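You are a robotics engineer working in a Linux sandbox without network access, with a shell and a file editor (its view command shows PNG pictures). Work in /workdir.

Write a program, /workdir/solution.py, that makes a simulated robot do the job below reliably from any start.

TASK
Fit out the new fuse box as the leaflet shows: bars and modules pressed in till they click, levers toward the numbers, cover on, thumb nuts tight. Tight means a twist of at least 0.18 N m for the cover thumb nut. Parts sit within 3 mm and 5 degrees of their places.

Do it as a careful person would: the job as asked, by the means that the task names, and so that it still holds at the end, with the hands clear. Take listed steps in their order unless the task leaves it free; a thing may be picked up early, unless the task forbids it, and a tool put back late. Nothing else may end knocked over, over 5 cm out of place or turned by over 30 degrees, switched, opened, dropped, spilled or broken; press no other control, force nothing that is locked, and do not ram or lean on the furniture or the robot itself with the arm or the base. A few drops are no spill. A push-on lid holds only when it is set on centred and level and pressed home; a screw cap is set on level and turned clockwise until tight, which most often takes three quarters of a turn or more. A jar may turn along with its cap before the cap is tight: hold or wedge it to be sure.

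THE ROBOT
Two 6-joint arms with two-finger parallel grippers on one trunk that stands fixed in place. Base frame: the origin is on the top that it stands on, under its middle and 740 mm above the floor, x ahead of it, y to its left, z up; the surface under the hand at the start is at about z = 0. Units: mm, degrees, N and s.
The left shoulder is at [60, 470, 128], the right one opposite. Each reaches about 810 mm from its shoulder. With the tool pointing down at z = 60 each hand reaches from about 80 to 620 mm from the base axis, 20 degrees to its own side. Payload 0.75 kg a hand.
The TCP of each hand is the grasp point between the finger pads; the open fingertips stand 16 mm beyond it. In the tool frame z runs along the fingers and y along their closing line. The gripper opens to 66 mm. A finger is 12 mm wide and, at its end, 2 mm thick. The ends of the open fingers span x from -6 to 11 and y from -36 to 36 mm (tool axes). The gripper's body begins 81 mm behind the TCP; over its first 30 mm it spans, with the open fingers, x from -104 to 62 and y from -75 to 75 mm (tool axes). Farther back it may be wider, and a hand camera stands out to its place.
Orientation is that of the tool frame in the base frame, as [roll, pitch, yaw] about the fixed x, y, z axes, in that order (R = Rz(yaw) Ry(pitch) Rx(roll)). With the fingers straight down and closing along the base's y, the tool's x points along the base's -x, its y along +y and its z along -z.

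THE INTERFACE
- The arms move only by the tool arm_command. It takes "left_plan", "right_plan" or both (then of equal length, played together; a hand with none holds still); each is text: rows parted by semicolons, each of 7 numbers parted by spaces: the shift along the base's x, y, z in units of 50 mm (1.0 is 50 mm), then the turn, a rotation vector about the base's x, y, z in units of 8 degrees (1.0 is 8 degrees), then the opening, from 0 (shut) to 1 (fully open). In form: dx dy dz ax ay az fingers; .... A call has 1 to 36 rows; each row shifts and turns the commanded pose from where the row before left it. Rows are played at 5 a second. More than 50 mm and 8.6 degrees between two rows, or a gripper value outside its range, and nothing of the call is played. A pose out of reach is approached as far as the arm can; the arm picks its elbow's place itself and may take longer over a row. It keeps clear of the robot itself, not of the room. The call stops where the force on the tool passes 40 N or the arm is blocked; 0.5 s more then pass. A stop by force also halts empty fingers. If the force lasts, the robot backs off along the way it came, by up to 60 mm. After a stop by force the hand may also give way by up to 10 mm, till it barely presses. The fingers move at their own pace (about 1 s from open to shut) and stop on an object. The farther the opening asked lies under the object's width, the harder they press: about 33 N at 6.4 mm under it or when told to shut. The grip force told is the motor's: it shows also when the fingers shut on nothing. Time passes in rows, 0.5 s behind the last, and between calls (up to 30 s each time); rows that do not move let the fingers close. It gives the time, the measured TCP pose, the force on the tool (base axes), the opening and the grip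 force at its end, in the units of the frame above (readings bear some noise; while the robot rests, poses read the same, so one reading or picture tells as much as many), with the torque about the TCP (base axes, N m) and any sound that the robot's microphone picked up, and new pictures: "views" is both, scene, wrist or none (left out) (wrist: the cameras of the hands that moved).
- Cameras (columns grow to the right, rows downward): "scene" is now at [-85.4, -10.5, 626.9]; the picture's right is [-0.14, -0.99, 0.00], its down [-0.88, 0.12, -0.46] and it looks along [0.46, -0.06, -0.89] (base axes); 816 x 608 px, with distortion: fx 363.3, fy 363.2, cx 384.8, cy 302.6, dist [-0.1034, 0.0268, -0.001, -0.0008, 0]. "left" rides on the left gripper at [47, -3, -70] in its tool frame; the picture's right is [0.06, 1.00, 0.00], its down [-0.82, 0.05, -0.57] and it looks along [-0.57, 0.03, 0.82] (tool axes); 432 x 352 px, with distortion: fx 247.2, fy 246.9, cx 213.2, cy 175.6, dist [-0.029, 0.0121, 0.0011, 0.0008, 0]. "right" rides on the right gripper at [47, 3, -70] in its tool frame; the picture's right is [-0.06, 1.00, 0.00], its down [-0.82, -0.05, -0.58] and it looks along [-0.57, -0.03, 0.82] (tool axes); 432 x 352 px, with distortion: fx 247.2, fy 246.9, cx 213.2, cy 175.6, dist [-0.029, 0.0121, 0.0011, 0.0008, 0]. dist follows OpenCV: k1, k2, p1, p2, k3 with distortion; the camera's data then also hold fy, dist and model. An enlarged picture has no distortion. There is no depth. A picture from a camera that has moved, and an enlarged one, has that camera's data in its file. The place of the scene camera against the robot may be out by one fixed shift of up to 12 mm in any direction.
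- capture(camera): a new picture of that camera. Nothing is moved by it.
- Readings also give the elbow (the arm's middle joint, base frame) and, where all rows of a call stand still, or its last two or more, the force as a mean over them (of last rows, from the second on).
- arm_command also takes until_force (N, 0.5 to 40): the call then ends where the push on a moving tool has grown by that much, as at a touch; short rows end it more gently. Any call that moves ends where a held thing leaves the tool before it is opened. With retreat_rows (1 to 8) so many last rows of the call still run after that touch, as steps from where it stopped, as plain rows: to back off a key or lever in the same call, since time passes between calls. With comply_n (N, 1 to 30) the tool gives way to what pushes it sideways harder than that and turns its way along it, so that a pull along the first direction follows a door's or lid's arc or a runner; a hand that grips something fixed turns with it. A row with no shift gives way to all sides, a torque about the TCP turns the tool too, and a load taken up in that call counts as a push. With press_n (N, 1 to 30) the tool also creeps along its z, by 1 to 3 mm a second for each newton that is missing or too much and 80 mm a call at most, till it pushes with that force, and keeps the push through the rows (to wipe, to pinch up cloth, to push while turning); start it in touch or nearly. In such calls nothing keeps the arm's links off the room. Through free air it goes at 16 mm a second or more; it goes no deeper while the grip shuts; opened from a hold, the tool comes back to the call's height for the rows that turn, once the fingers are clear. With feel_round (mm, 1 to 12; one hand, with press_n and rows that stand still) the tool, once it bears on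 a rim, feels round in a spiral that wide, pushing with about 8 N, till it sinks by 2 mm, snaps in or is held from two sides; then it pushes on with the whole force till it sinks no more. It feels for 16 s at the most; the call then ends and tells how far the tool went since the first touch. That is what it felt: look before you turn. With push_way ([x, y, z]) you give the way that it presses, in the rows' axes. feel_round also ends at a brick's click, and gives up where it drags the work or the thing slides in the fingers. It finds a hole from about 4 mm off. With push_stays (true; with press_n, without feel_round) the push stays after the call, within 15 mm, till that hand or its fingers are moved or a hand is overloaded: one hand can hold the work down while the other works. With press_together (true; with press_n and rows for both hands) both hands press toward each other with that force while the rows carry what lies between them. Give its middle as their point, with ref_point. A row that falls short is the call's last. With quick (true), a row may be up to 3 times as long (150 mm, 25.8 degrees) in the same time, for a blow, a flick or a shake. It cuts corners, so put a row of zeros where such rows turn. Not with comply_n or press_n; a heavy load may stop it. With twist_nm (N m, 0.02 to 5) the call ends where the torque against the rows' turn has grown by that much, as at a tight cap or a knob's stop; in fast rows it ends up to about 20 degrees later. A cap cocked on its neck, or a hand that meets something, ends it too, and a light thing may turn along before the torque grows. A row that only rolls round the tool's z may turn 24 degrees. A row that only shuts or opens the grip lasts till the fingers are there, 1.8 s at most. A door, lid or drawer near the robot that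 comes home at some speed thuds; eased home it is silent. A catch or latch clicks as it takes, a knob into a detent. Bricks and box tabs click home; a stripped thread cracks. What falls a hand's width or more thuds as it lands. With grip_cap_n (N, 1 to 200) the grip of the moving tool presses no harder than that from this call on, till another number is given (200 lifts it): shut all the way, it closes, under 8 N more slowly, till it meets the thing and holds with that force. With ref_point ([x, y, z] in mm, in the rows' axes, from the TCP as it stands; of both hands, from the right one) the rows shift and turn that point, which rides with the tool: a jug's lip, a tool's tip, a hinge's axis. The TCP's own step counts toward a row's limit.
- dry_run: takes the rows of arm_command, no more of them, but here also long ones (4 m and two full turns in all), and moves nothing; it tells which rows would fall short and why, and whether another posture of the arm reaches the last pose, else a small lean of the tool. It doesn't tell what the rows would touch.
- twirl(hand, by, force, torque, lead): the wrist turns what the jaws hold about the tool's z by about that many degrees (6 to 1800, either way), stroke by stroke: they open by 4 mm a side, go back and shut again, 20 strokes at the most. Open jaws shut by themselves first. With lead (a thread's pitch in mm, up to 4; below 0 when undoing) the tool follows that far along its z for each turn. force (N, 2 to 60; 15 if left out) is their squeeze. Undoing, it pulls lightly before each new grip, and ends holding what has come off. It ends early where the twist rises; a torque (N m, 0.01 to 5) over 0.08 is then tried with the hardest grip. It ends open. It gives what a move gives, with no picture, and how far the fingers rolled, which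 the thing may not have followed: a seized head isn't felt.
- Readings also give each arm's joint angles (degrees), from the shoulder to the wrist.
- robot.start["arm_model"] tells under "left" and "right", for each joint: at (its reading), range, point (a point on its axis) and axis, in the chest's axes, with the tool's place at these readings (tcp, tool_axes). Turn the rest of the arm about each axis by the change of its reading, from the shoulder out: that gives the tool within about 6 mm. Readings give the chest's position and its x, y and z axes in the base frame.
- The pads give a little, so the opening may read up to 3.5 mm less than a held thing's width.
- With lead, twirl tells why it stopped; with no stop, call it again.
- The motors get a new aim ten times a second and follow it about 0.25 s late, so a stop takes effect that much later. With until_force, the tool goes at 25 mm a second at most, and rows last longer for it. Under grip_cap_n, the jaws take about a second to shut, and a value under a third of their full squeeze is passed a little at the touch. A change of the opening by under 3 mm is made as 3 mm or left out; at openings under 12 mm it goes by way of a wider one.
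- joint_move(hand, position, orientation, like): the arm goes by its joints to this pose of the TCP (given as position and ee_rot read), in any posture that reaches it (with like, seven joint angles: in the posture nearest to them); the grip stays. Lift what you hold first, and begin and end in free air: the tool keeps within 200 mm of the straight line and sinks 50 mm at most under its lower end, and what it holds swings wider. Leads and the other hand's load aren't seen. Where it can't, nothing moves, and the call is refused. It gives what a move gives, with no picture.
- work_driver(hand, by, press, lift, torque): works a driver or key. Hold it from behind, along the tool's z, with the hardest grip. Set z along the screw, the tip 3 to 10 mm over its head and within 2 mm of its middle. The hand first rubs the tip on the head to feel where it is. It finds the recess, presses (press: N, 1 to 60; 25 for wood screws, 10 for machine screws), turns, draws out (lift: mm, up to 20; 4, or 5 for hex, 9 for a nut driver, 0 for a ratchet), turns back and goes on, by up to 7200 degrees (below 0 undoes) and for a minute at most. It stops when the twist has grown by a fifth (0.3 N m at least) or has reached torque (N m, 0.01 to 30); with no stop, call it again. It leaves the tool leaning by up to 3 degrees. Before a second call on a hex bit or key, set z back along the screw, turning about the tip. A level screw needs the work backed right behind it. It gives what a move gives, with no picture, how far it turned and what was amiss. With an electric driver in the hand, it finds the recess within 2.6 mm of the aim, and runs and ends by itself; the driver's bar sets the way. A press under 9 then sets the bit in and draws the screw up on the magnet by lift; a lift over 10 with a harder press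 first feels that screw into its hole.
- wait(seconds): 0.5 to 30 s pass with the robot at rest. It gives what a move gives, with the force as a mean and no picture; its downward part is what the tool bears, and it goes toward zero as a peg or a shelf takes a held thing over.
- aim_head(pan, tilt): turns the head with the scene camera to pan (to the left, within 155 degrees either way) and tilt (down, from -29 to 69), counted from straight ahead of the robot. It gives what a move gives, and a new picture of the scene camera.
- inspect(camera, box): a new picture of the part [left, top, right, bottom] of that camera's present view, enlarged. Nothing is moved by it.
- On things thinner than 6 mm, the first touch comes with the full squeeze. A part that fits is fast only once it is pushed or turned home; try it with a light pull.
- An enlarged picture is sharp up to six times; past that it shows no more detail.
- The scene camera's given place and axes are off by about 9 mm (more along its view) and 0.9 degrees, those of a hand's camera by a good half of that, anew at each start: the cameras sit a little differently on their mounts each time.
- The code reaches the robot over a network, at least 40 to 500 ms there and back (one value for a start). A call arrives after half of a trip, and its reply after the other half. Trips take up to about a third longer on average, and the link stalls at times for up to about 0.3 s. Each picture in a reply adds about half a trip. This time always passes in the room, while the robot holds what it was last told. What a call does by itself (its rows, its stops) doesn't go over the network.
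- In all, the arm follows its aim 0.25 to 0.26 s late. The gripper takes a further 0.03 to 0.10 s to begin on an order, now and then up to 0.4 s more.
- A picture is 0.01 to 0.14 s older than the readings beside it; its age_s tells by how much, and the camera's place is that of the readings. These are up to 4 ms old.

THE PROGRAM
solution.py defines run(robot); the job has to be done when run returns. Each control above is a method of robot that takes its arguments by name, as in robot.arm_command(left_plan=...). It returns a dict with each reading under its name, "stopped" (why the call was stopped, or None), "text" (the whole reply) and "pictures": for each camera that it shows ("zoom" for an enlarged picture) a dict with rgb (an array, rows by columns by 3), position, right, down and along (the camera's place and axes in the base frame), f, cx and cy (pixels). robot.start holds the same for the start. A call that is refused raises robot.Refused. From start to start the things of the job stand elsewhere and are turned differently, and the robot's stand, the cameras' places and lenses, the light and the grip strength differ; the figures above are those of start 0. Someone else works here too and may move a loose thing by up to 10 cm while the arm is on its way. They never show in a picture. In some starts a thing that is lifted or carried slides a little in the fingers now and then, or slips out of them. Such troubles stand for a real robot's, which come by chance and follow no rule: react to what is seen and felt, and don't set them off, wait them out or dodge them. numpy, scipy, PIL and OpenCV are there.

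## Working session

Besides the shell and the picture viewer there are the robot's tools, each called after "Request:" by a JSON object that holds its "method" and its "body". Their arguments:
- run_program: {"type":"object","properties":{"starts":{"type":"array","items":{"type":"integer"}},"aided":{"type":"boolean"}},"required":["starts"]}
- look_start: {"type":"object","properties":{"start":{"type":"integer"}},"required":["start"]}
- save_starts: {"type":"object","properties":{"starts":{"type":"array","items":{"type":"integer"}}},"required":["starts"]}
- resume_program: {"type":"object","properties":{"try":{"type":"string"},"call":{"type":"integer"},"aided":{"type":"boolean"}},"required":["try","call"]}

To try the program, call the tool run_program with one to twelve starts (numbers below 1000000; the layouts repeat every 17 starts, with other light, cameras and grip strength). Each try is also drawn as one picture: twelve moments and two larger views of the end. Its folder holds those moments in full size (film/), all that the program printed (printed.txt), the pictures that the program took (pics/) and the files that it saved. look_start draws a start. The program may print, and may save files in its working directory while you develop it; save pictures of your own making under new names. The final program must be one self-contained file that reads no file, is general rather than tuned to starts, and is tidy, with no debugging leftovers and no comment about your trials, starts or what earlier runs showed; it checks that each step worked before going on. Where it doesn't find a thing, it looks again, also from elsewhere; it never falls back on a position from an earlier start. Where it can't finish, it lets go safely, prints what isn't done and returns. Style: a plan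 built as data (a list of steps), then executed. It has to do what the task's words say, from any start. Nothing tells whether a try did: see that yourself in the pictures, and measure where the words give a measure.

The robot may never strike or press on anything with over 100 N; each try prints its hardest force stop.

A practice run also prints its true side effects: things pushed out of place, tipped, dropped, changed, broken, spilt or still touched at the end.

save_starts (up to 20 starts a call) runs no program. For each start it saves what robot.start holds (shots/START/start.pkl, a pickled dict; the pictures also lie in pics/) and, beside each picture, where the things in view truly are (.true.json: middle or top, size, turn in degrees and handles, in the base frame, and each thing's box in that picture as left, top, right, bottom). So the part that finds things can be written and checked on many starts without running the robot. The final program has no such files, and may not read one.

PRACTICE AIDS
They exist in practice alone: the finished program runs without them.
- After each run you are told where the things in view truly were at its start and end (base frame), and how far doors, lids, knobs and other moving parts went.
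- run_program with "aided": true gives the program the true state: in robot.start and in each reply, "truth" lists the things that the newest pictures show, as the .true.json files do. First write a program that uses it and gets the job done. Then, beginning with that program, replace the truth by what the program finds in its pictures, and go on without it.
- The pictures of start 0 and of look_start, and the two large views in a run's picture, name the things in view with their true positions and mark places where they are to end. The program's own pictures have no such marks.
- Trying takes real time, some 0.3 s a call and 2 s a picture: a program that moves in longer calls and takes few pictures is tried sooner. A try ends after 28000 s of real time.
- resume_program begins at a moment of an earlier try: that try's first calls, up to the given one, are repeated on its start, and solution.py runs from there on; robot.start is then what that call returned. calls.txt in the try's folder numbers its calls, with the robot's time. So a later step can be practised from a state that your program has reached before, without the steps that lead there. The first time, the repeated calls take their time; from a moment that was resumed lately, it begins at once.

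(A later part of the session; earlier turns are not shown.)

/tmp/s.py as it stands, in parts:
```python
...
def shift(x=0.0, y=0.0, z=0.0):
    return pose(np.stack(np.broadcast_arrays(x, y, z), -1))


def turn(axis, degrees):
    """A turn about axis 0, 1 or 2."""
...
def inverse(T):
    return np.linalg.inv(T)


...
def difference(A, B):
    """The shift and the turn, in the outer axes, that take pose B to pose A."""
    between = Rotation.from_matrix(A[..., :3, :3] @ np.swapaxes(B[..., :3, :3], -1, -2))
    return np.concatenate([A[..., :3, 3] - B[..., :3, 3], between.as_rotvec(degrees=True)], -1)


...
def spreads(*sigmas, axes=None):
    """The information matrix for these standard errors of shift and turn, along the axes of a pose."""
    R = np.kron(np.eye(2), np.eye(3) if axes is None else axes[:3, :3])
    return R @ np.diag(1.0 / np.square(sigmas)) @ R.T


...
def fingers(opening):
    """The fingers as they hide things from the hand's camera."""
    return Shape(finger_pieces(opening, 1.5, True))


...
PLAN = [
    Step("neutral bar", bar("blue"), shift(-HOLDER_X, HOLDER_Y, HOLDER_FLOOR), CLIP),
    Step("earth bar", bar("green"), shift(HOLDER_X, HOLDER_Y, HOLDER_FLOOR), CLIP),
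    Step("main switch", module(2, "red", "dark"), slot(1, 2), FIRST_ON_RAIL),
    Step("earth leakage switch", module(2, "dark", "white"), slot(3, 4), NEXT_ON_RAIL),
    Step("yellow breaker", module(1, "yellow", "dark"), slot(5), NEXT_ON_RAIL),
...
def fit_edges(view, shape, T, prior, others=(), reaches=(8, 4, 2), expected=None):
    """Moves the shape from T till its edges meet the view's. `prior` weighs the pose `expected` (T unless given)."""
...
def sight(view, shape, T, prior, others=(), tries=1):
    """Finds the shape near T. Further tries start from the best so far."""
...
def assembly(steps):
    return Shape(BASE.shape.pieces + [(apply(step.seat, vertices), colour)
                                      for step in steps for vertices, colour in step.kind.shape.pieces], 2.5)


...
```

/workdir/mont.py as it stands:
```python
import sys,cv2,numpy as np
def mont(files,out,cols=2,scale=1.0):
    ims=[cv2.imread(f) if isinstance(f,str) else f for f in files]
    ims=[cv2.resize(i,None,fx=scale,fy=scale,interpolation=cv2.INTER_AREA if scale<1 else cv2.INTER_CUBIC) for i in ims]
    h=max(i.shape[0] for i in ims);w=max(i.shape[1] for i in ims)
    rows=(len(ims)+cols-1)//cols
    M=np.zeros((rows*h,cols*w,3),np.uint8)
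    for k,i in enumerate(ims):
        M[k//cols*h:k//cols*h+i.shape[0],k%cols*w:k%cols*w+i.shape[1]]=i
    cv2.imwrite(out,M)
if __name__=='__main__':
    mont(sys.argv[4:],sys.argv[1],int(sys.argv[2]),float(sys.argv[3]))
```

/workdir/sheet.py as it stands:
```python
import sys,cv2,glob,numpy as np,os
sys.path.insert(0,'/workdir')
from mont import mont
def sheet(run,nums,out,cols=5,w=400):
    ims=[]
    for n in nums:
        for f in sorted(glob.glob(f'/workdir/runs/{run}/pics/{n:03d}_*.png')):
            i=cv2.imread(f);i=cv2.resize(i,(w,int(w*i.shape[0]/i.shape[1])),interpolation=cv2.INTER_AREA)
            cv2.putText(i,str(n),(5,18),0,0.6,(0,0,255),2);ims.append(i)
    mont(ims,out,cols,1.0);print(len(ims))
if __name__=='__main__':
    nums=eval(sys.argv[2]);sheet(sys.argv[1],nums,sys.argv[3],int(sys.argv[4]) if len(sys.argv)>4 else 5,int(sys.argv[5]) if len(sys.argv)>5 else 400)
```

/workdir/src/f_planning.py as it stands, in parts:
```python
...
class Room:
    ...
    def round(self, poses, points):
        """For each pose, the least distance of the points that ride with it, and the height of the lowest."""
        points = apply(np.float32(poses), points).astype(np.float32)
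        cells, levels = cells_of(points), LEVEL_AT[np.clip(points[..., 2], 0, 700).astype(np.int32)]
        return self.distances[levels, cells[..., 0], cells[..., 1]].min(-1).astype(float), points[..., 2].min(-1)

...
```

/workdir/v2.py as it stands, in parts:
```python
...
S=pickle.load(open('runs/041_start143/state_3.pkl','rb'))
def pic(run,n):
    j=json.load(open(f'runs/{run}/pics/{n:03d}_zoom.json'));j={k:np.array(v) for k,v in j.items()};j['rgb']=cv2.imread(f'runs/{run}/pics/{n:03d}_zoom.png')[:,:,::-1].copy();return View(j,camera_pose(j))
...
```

View /workdir/view/a.png

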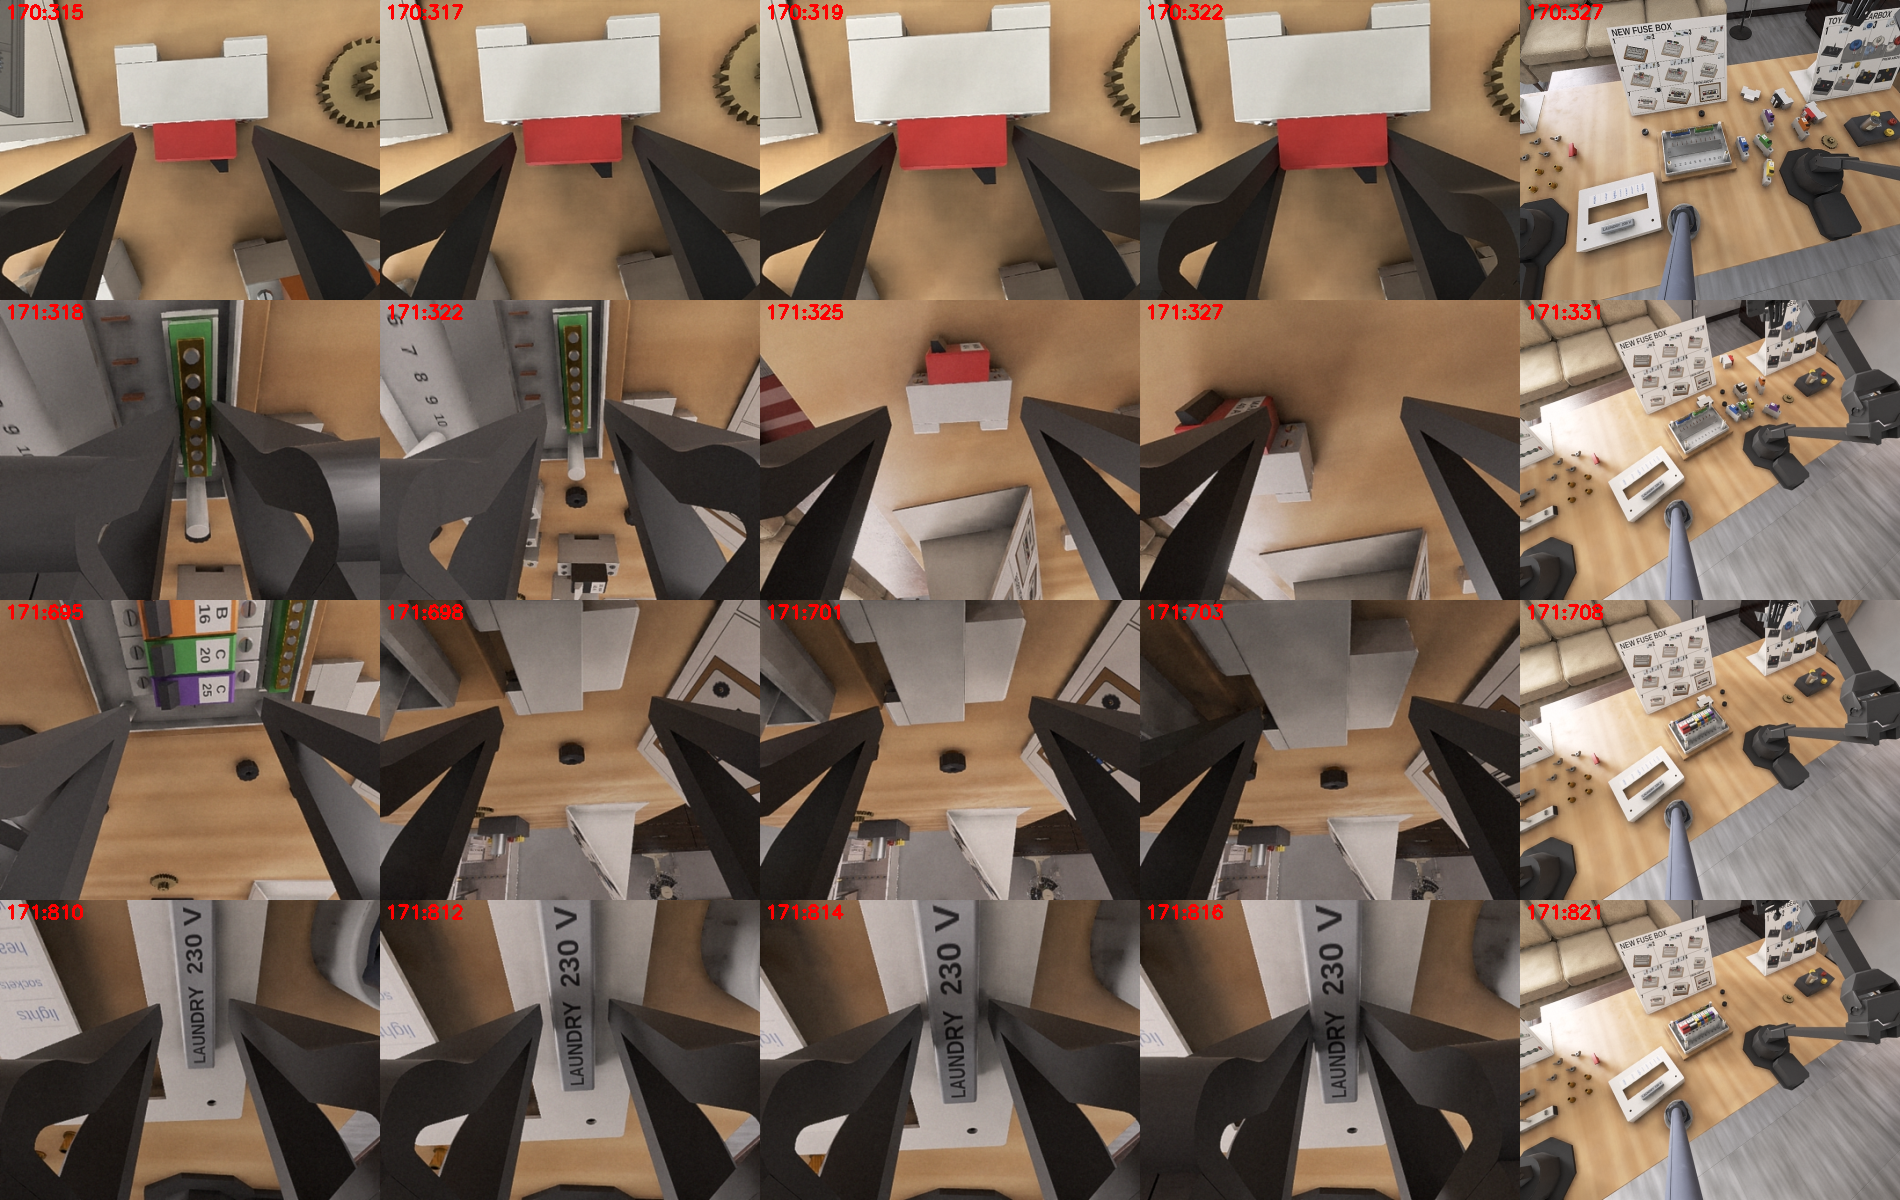

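View /workdir/view/b.png

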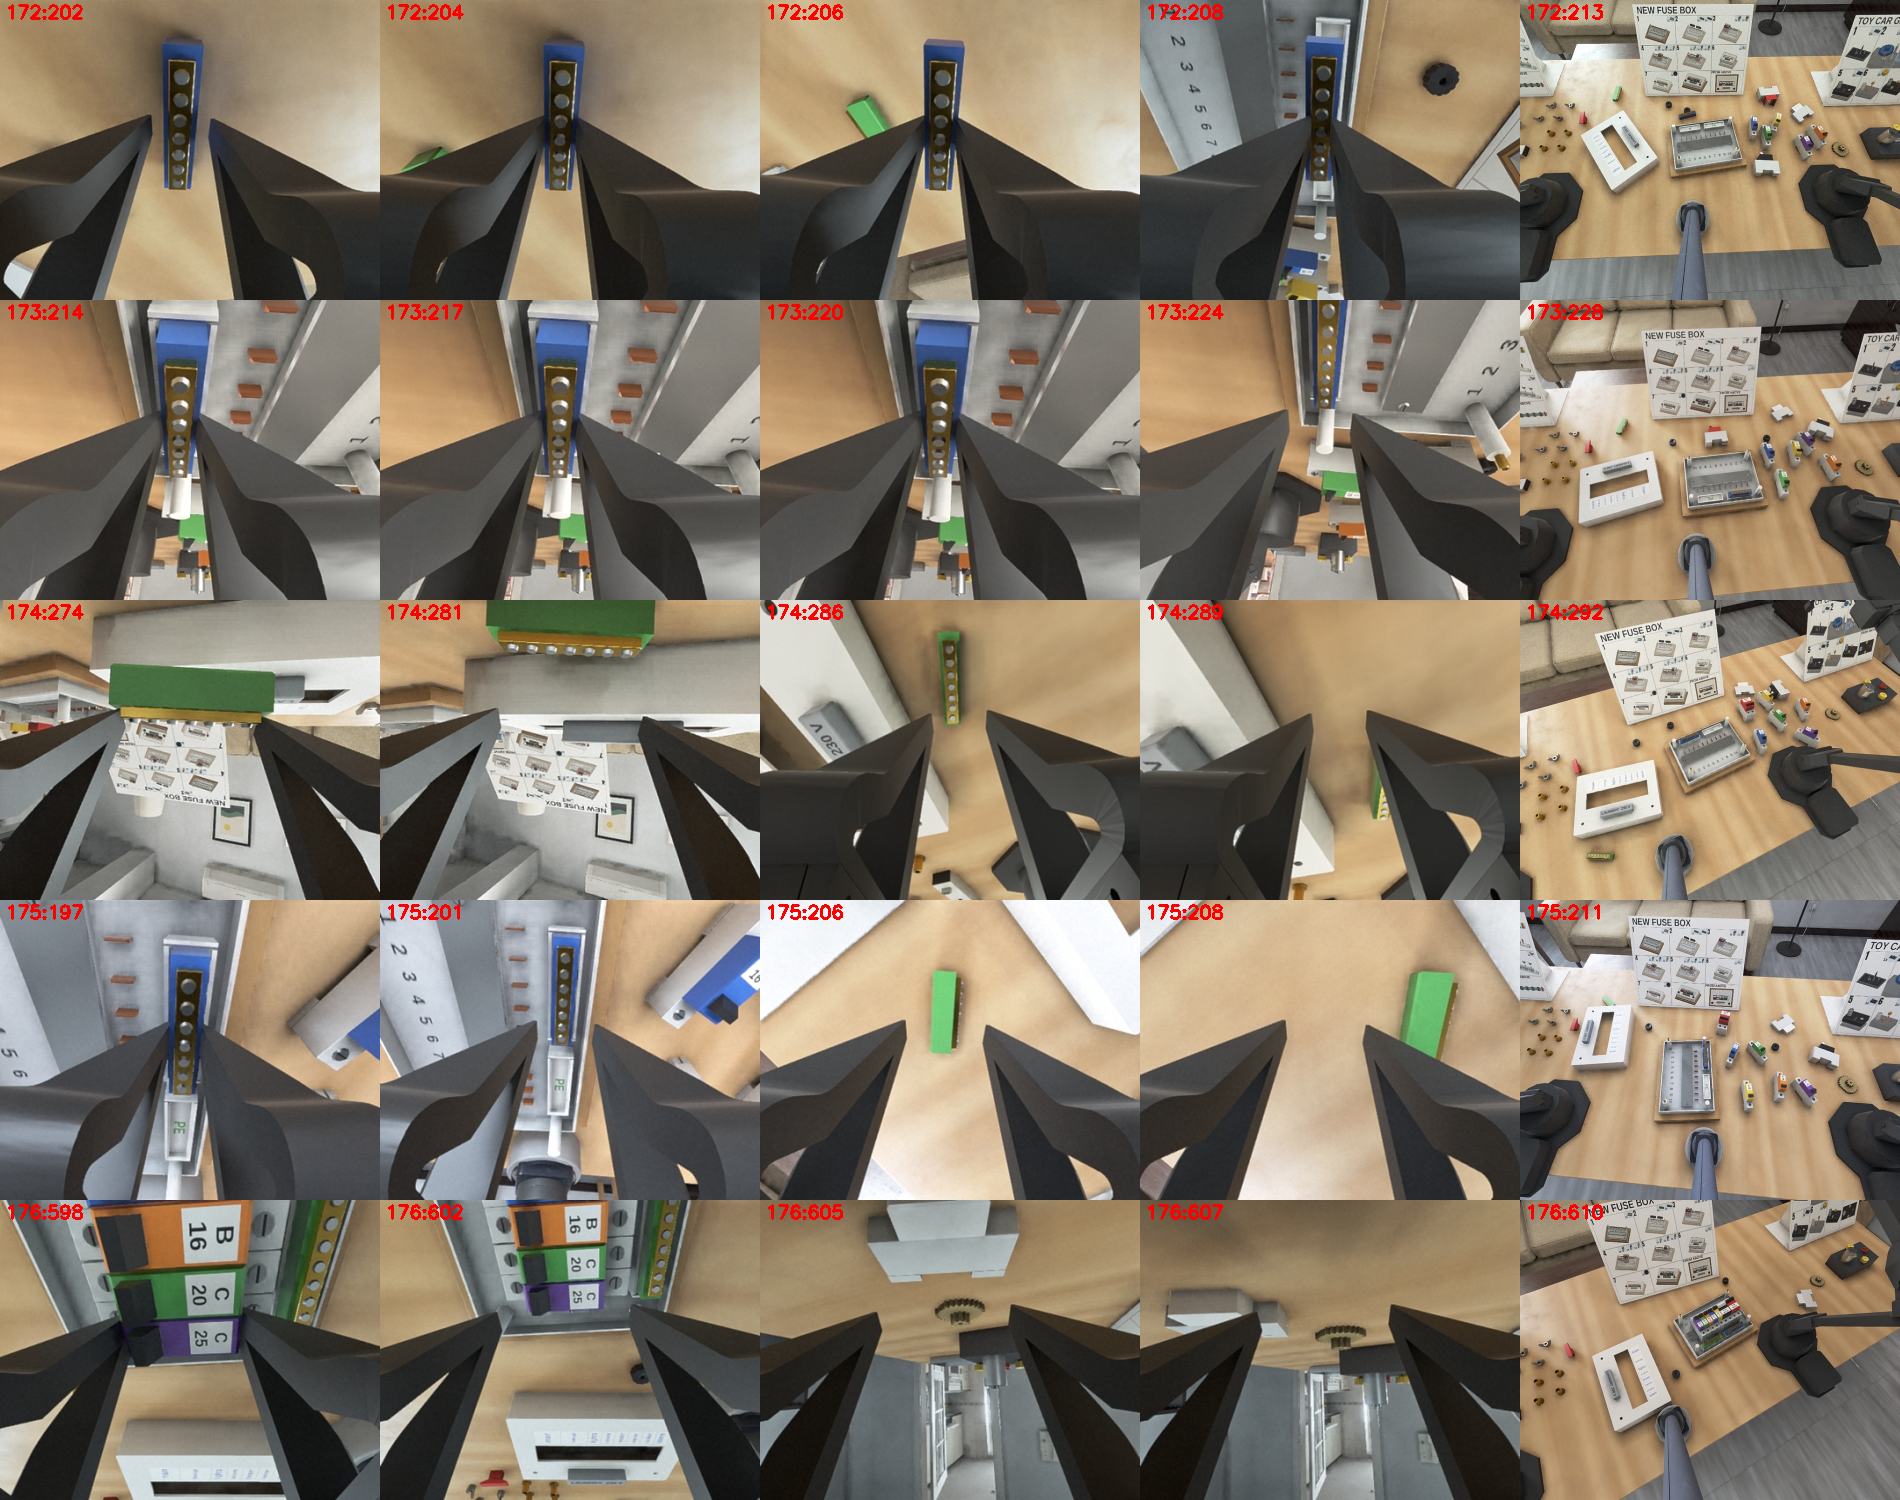

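View /workdir/runs/055_start168/film.png

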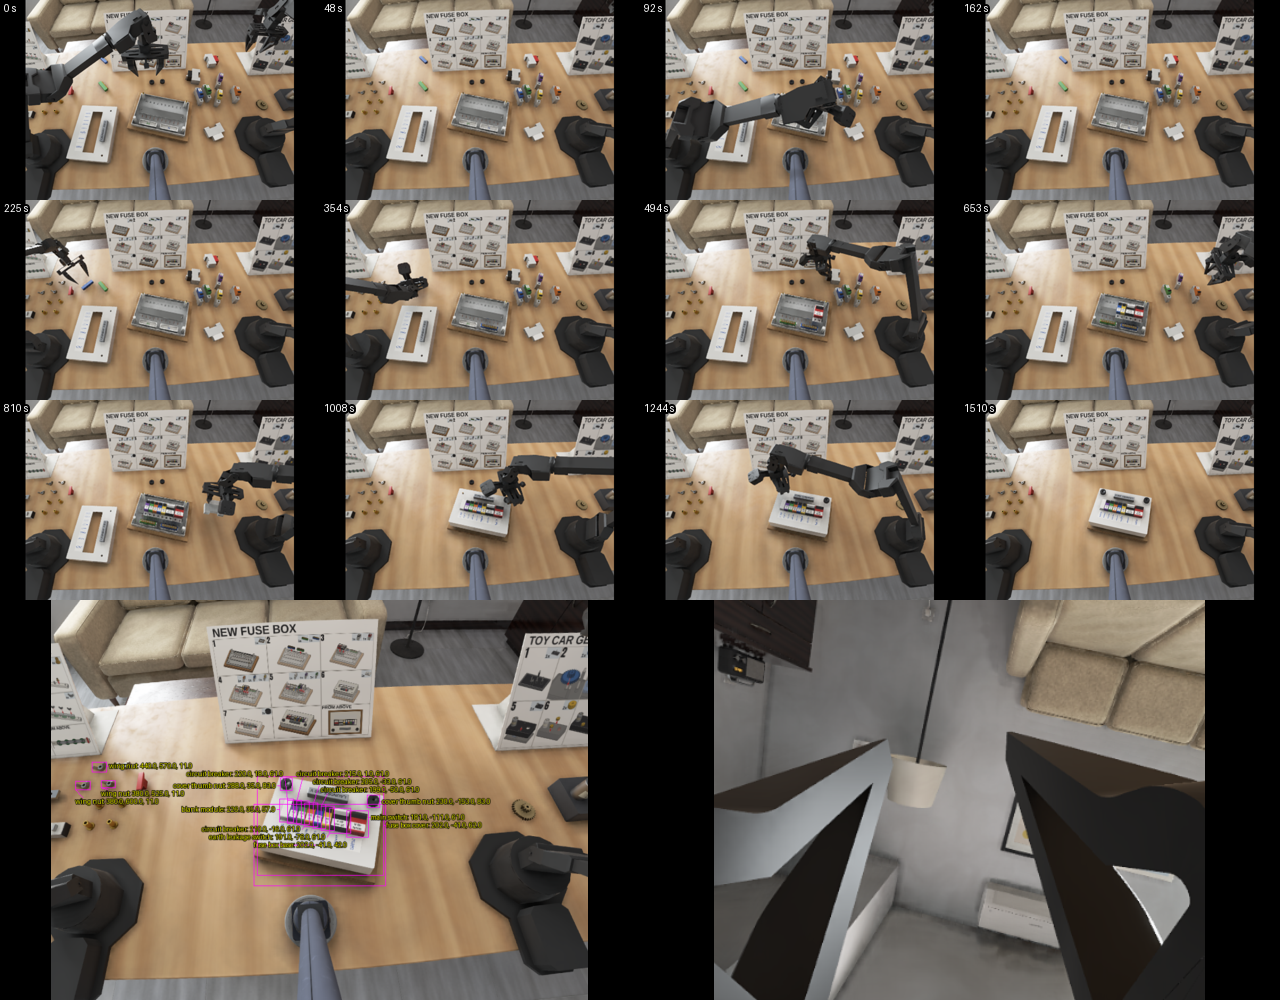

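```bash
cd /workdir && python sheet.py 056_start173 "list(range(200,226))+list(range(250,292))" view/a.png 8 240; cat > chk2.py <<'E'
from lib import *
from v2 import S,pic
mount=S['arms'][0]['read_mount']
B={167:(262,-31,-88),168:(202,-41,73),169:(286,-107,-90),170:(234,-80,-91),171:(285,-239,-88),172:(246,-49,-83),173:(205,-99,93),174:(253,-214,-86),175:(204,68,-174),176:(231,-258,94)}
N={167:(221,314),168:(237,330),169:(236,324),170:(225,284),171:(250,322),172:(296,383),173:(289,356),174:(228,388),175:(201,325),176:(191,252)}
for s,(x,y,a) in B.items():
    run=glob.glob(f'runs/05[56]_start{s}')[0][5:]
    for k,n in enumerate(N[s]):
        v=pic(run,n);tool=v.T@inverse(mount);st=PLAN[k];base=shift(x,y)@turn(2,a);f=(fingers(30),tool);box=assembly(tuple(PLAN[:k+1]))
        b=max((sight(v,box,base,spreads(9,9,7,2.5,2.5,2.5),[f],8) for _ in range(2)),key=by_quality)
        bb=fit_edges(v,assembly(tuple(PLAN[:k])),b.T,spreads(1,1,1,.5,.5,.5),[f,(st.kind.shape,b.T@st.seat)],(3,2,2))
        p=sight(v,st.kind.shape,bb.T@st.seat,spreads(1,1,3,0.5,1.5,0.5,axes=bb.T),[f,(assembly(tuple(PLAN[:k])),bb.T)])
        print(s,st.name,'%.2f %.2f'%(bb.quality,p.quality),np.round(difference(inverse(bb.T)@p.T,st.seat),1))
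E
timeout 500 python chk2.py
```

```text
26
167 neutral bar 0.53 0.68 [ 0.5 -0.6  0.5 -0.6 -0.4  0.3]
167 earth bar 0.49 0.73 [ 0.6 -0.4 -0.3 -0.2 -1.4  0. ]
168 neutral bar 0.55 0.69 [ 0.3 -0.3 -0.2 -0.8  0.5 -0.1]
168 earth bar 0.57 0.62 [-1.9  0.5  2.5  0.9  2.8  0.3]
169 neutral bar 0.51 0.67 [ 0.   0.2  0.6  0.7 -0.2  0.1]
169 earth bar 0.51 0.64 [-1.5  0.   2.7  0.6  2.  -0.1]
170 neutral bar 0.56 0.76 [ 0.7 -0.1 -0.5 -0.3 -1.6 -0.3]
170 earth bar 0.54 0.66 [ 0.  -0.2 -0.9 -0.4 -1.5 -0.2]
171 neutral bar 0.54 0.71 [-1.6  0.2  2.8  0.8  1.9  0. ]
171 earth bar 0.51 0.63 [-1.5  0.4  2.4  1.1  1.7  0. ]
172 neutral bar 0.50 0.72 [-0.3  0.1  0.9  0.8  0.3 -0. ]
172 earth bar 0.54 0.63 [-1.4 -0.2  2.1 -0.3  1.6 -0.2]
173 neutral bar 0.52 0.68 [-0.3 -0.3  0.8 -0.7  1.2  0.3]
173 earth bar 0.52 0.65 [ 1.9 -0.3  2.5 -0.4 -1.6  0.1]
174 neutral bar 0.49 0.71 [-0.1  0.3 -0.2  0.5 -0.4 -0.3]
174 earth bar 0.49 0.62 [-1.2  0.4  1.6  0.8  1.1 -0.3]
175 neutral bar 0.51 0.69 [-0.5 -0.   0.2 -0.2  0.5  0.1]
175 earth bar 0.54 0.67 [-0.8  0.1  1.1  0.7  0.7 -0.1]
176 neutral bar 0.56 0.71 [ 0.9 -0.3 -0.9 -0.4 -1.1  0.1]
176 earth bar 0.53 0.59 [-1.8  0.2  2.6 -0.2  3.1  0.2]
```

View /workdir/view/a.png

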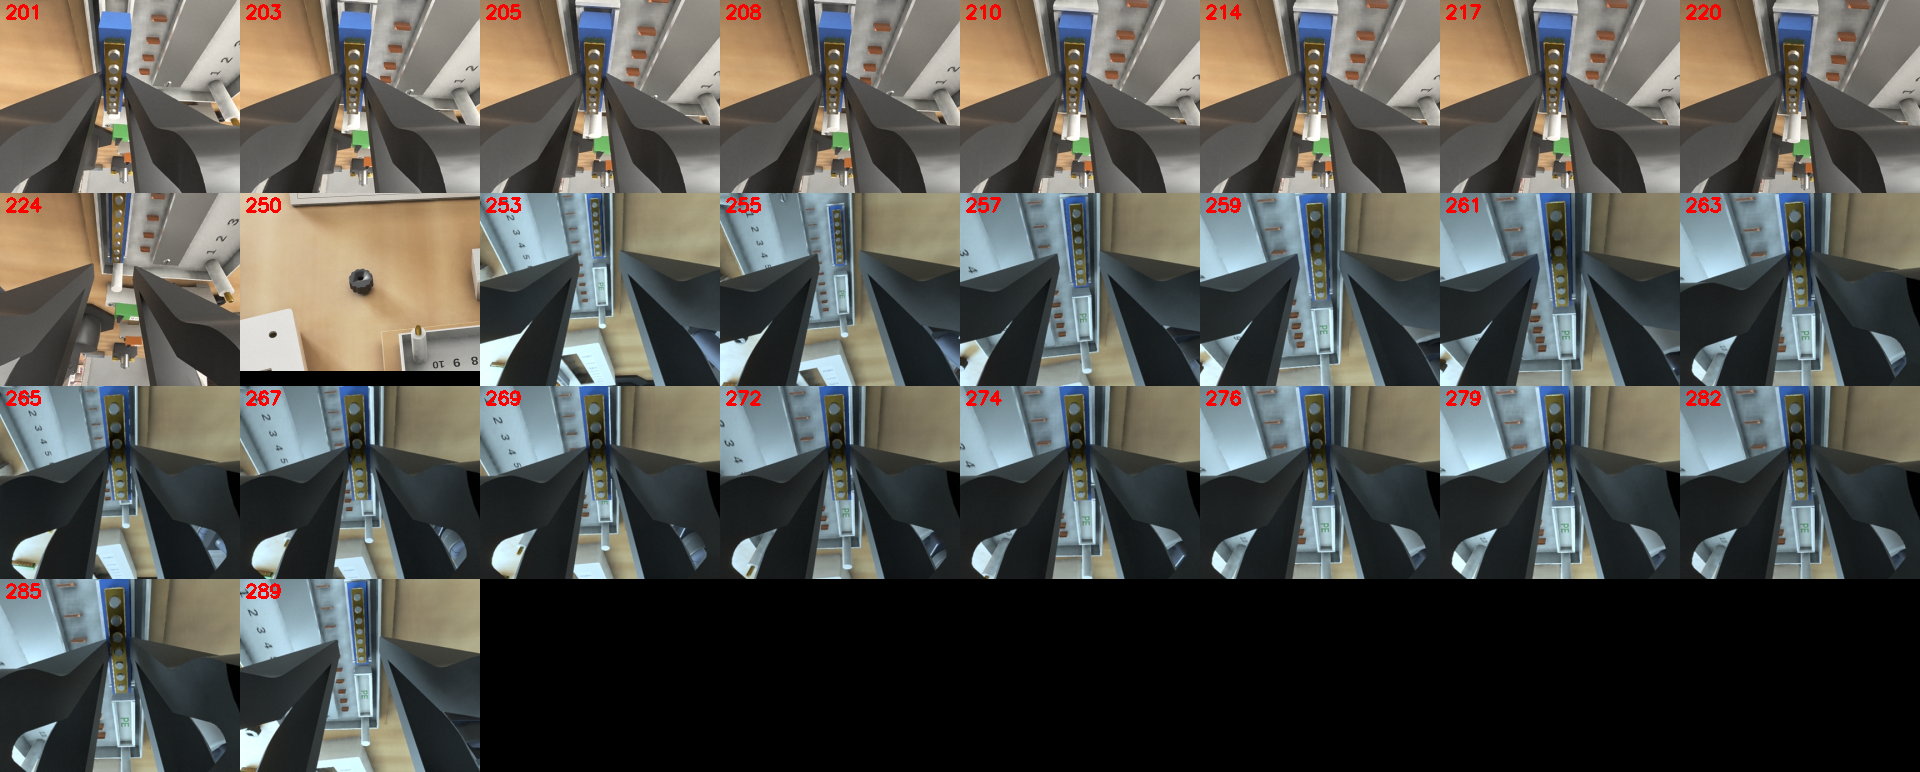

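```bash
cd /workdir && cmp solution.py runs/056_start176/solution.py && cmp solution.py runs/055_start167/solution.py && echo "delivered file = tested file"; grep -n "^import\|^from" solution.py; grep -n "open(\|pickle\|imwrite\|imread\|truth\|note(\|print(\|sleep" solution.py; grep -n -i "trial\|earlier\|debug\|todo\|practice\|layout" solution.py; sed -n 1,22p solution.py
```

```text
delivered file = tested file
7:import copy
8:import itertools
9:from dataclasses import dataclass, field, replace
10:from functools import cached_property, lru_cache
12:import cv2
13:import numpy as np
14:from scipy.optimize import least_squares
15:from scipy.spatial import ConvexHull
16:from scipy.spatial.transform import Rotation
2338:        print(f"Stopped: {trouble}. Not done: {', '.join(step.name for step in PLAN if step not in job.table.seated)}.")
2342:        print(f"The hands are not parked: {mishap}.")
"""Fits out the fuse box: terminal bars, modules, cover and thumb nuts.

The job is a list of steps (PLAN). For each step the part is found by matching its shape with the pictures, brought
to its seat by as few grips as its pose and the arms' reach allow, lined up under the hand's camera and fastened.
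Lengths are in millimetres and angles in degrees.
"""
import copy
import itertools
from dataclasses import dataclass, field, replace
from functools import cached_property, lru_cache

import cv2
import numpy as np
from scipy.optimize import least_squares
from scipy.spatial import ConvexHull
from scipy.spatial.transform import Rotation

RANDOM = np.random.default_rng(0)


class Trouble(Exception):
    """Something did not go as planned."""
```

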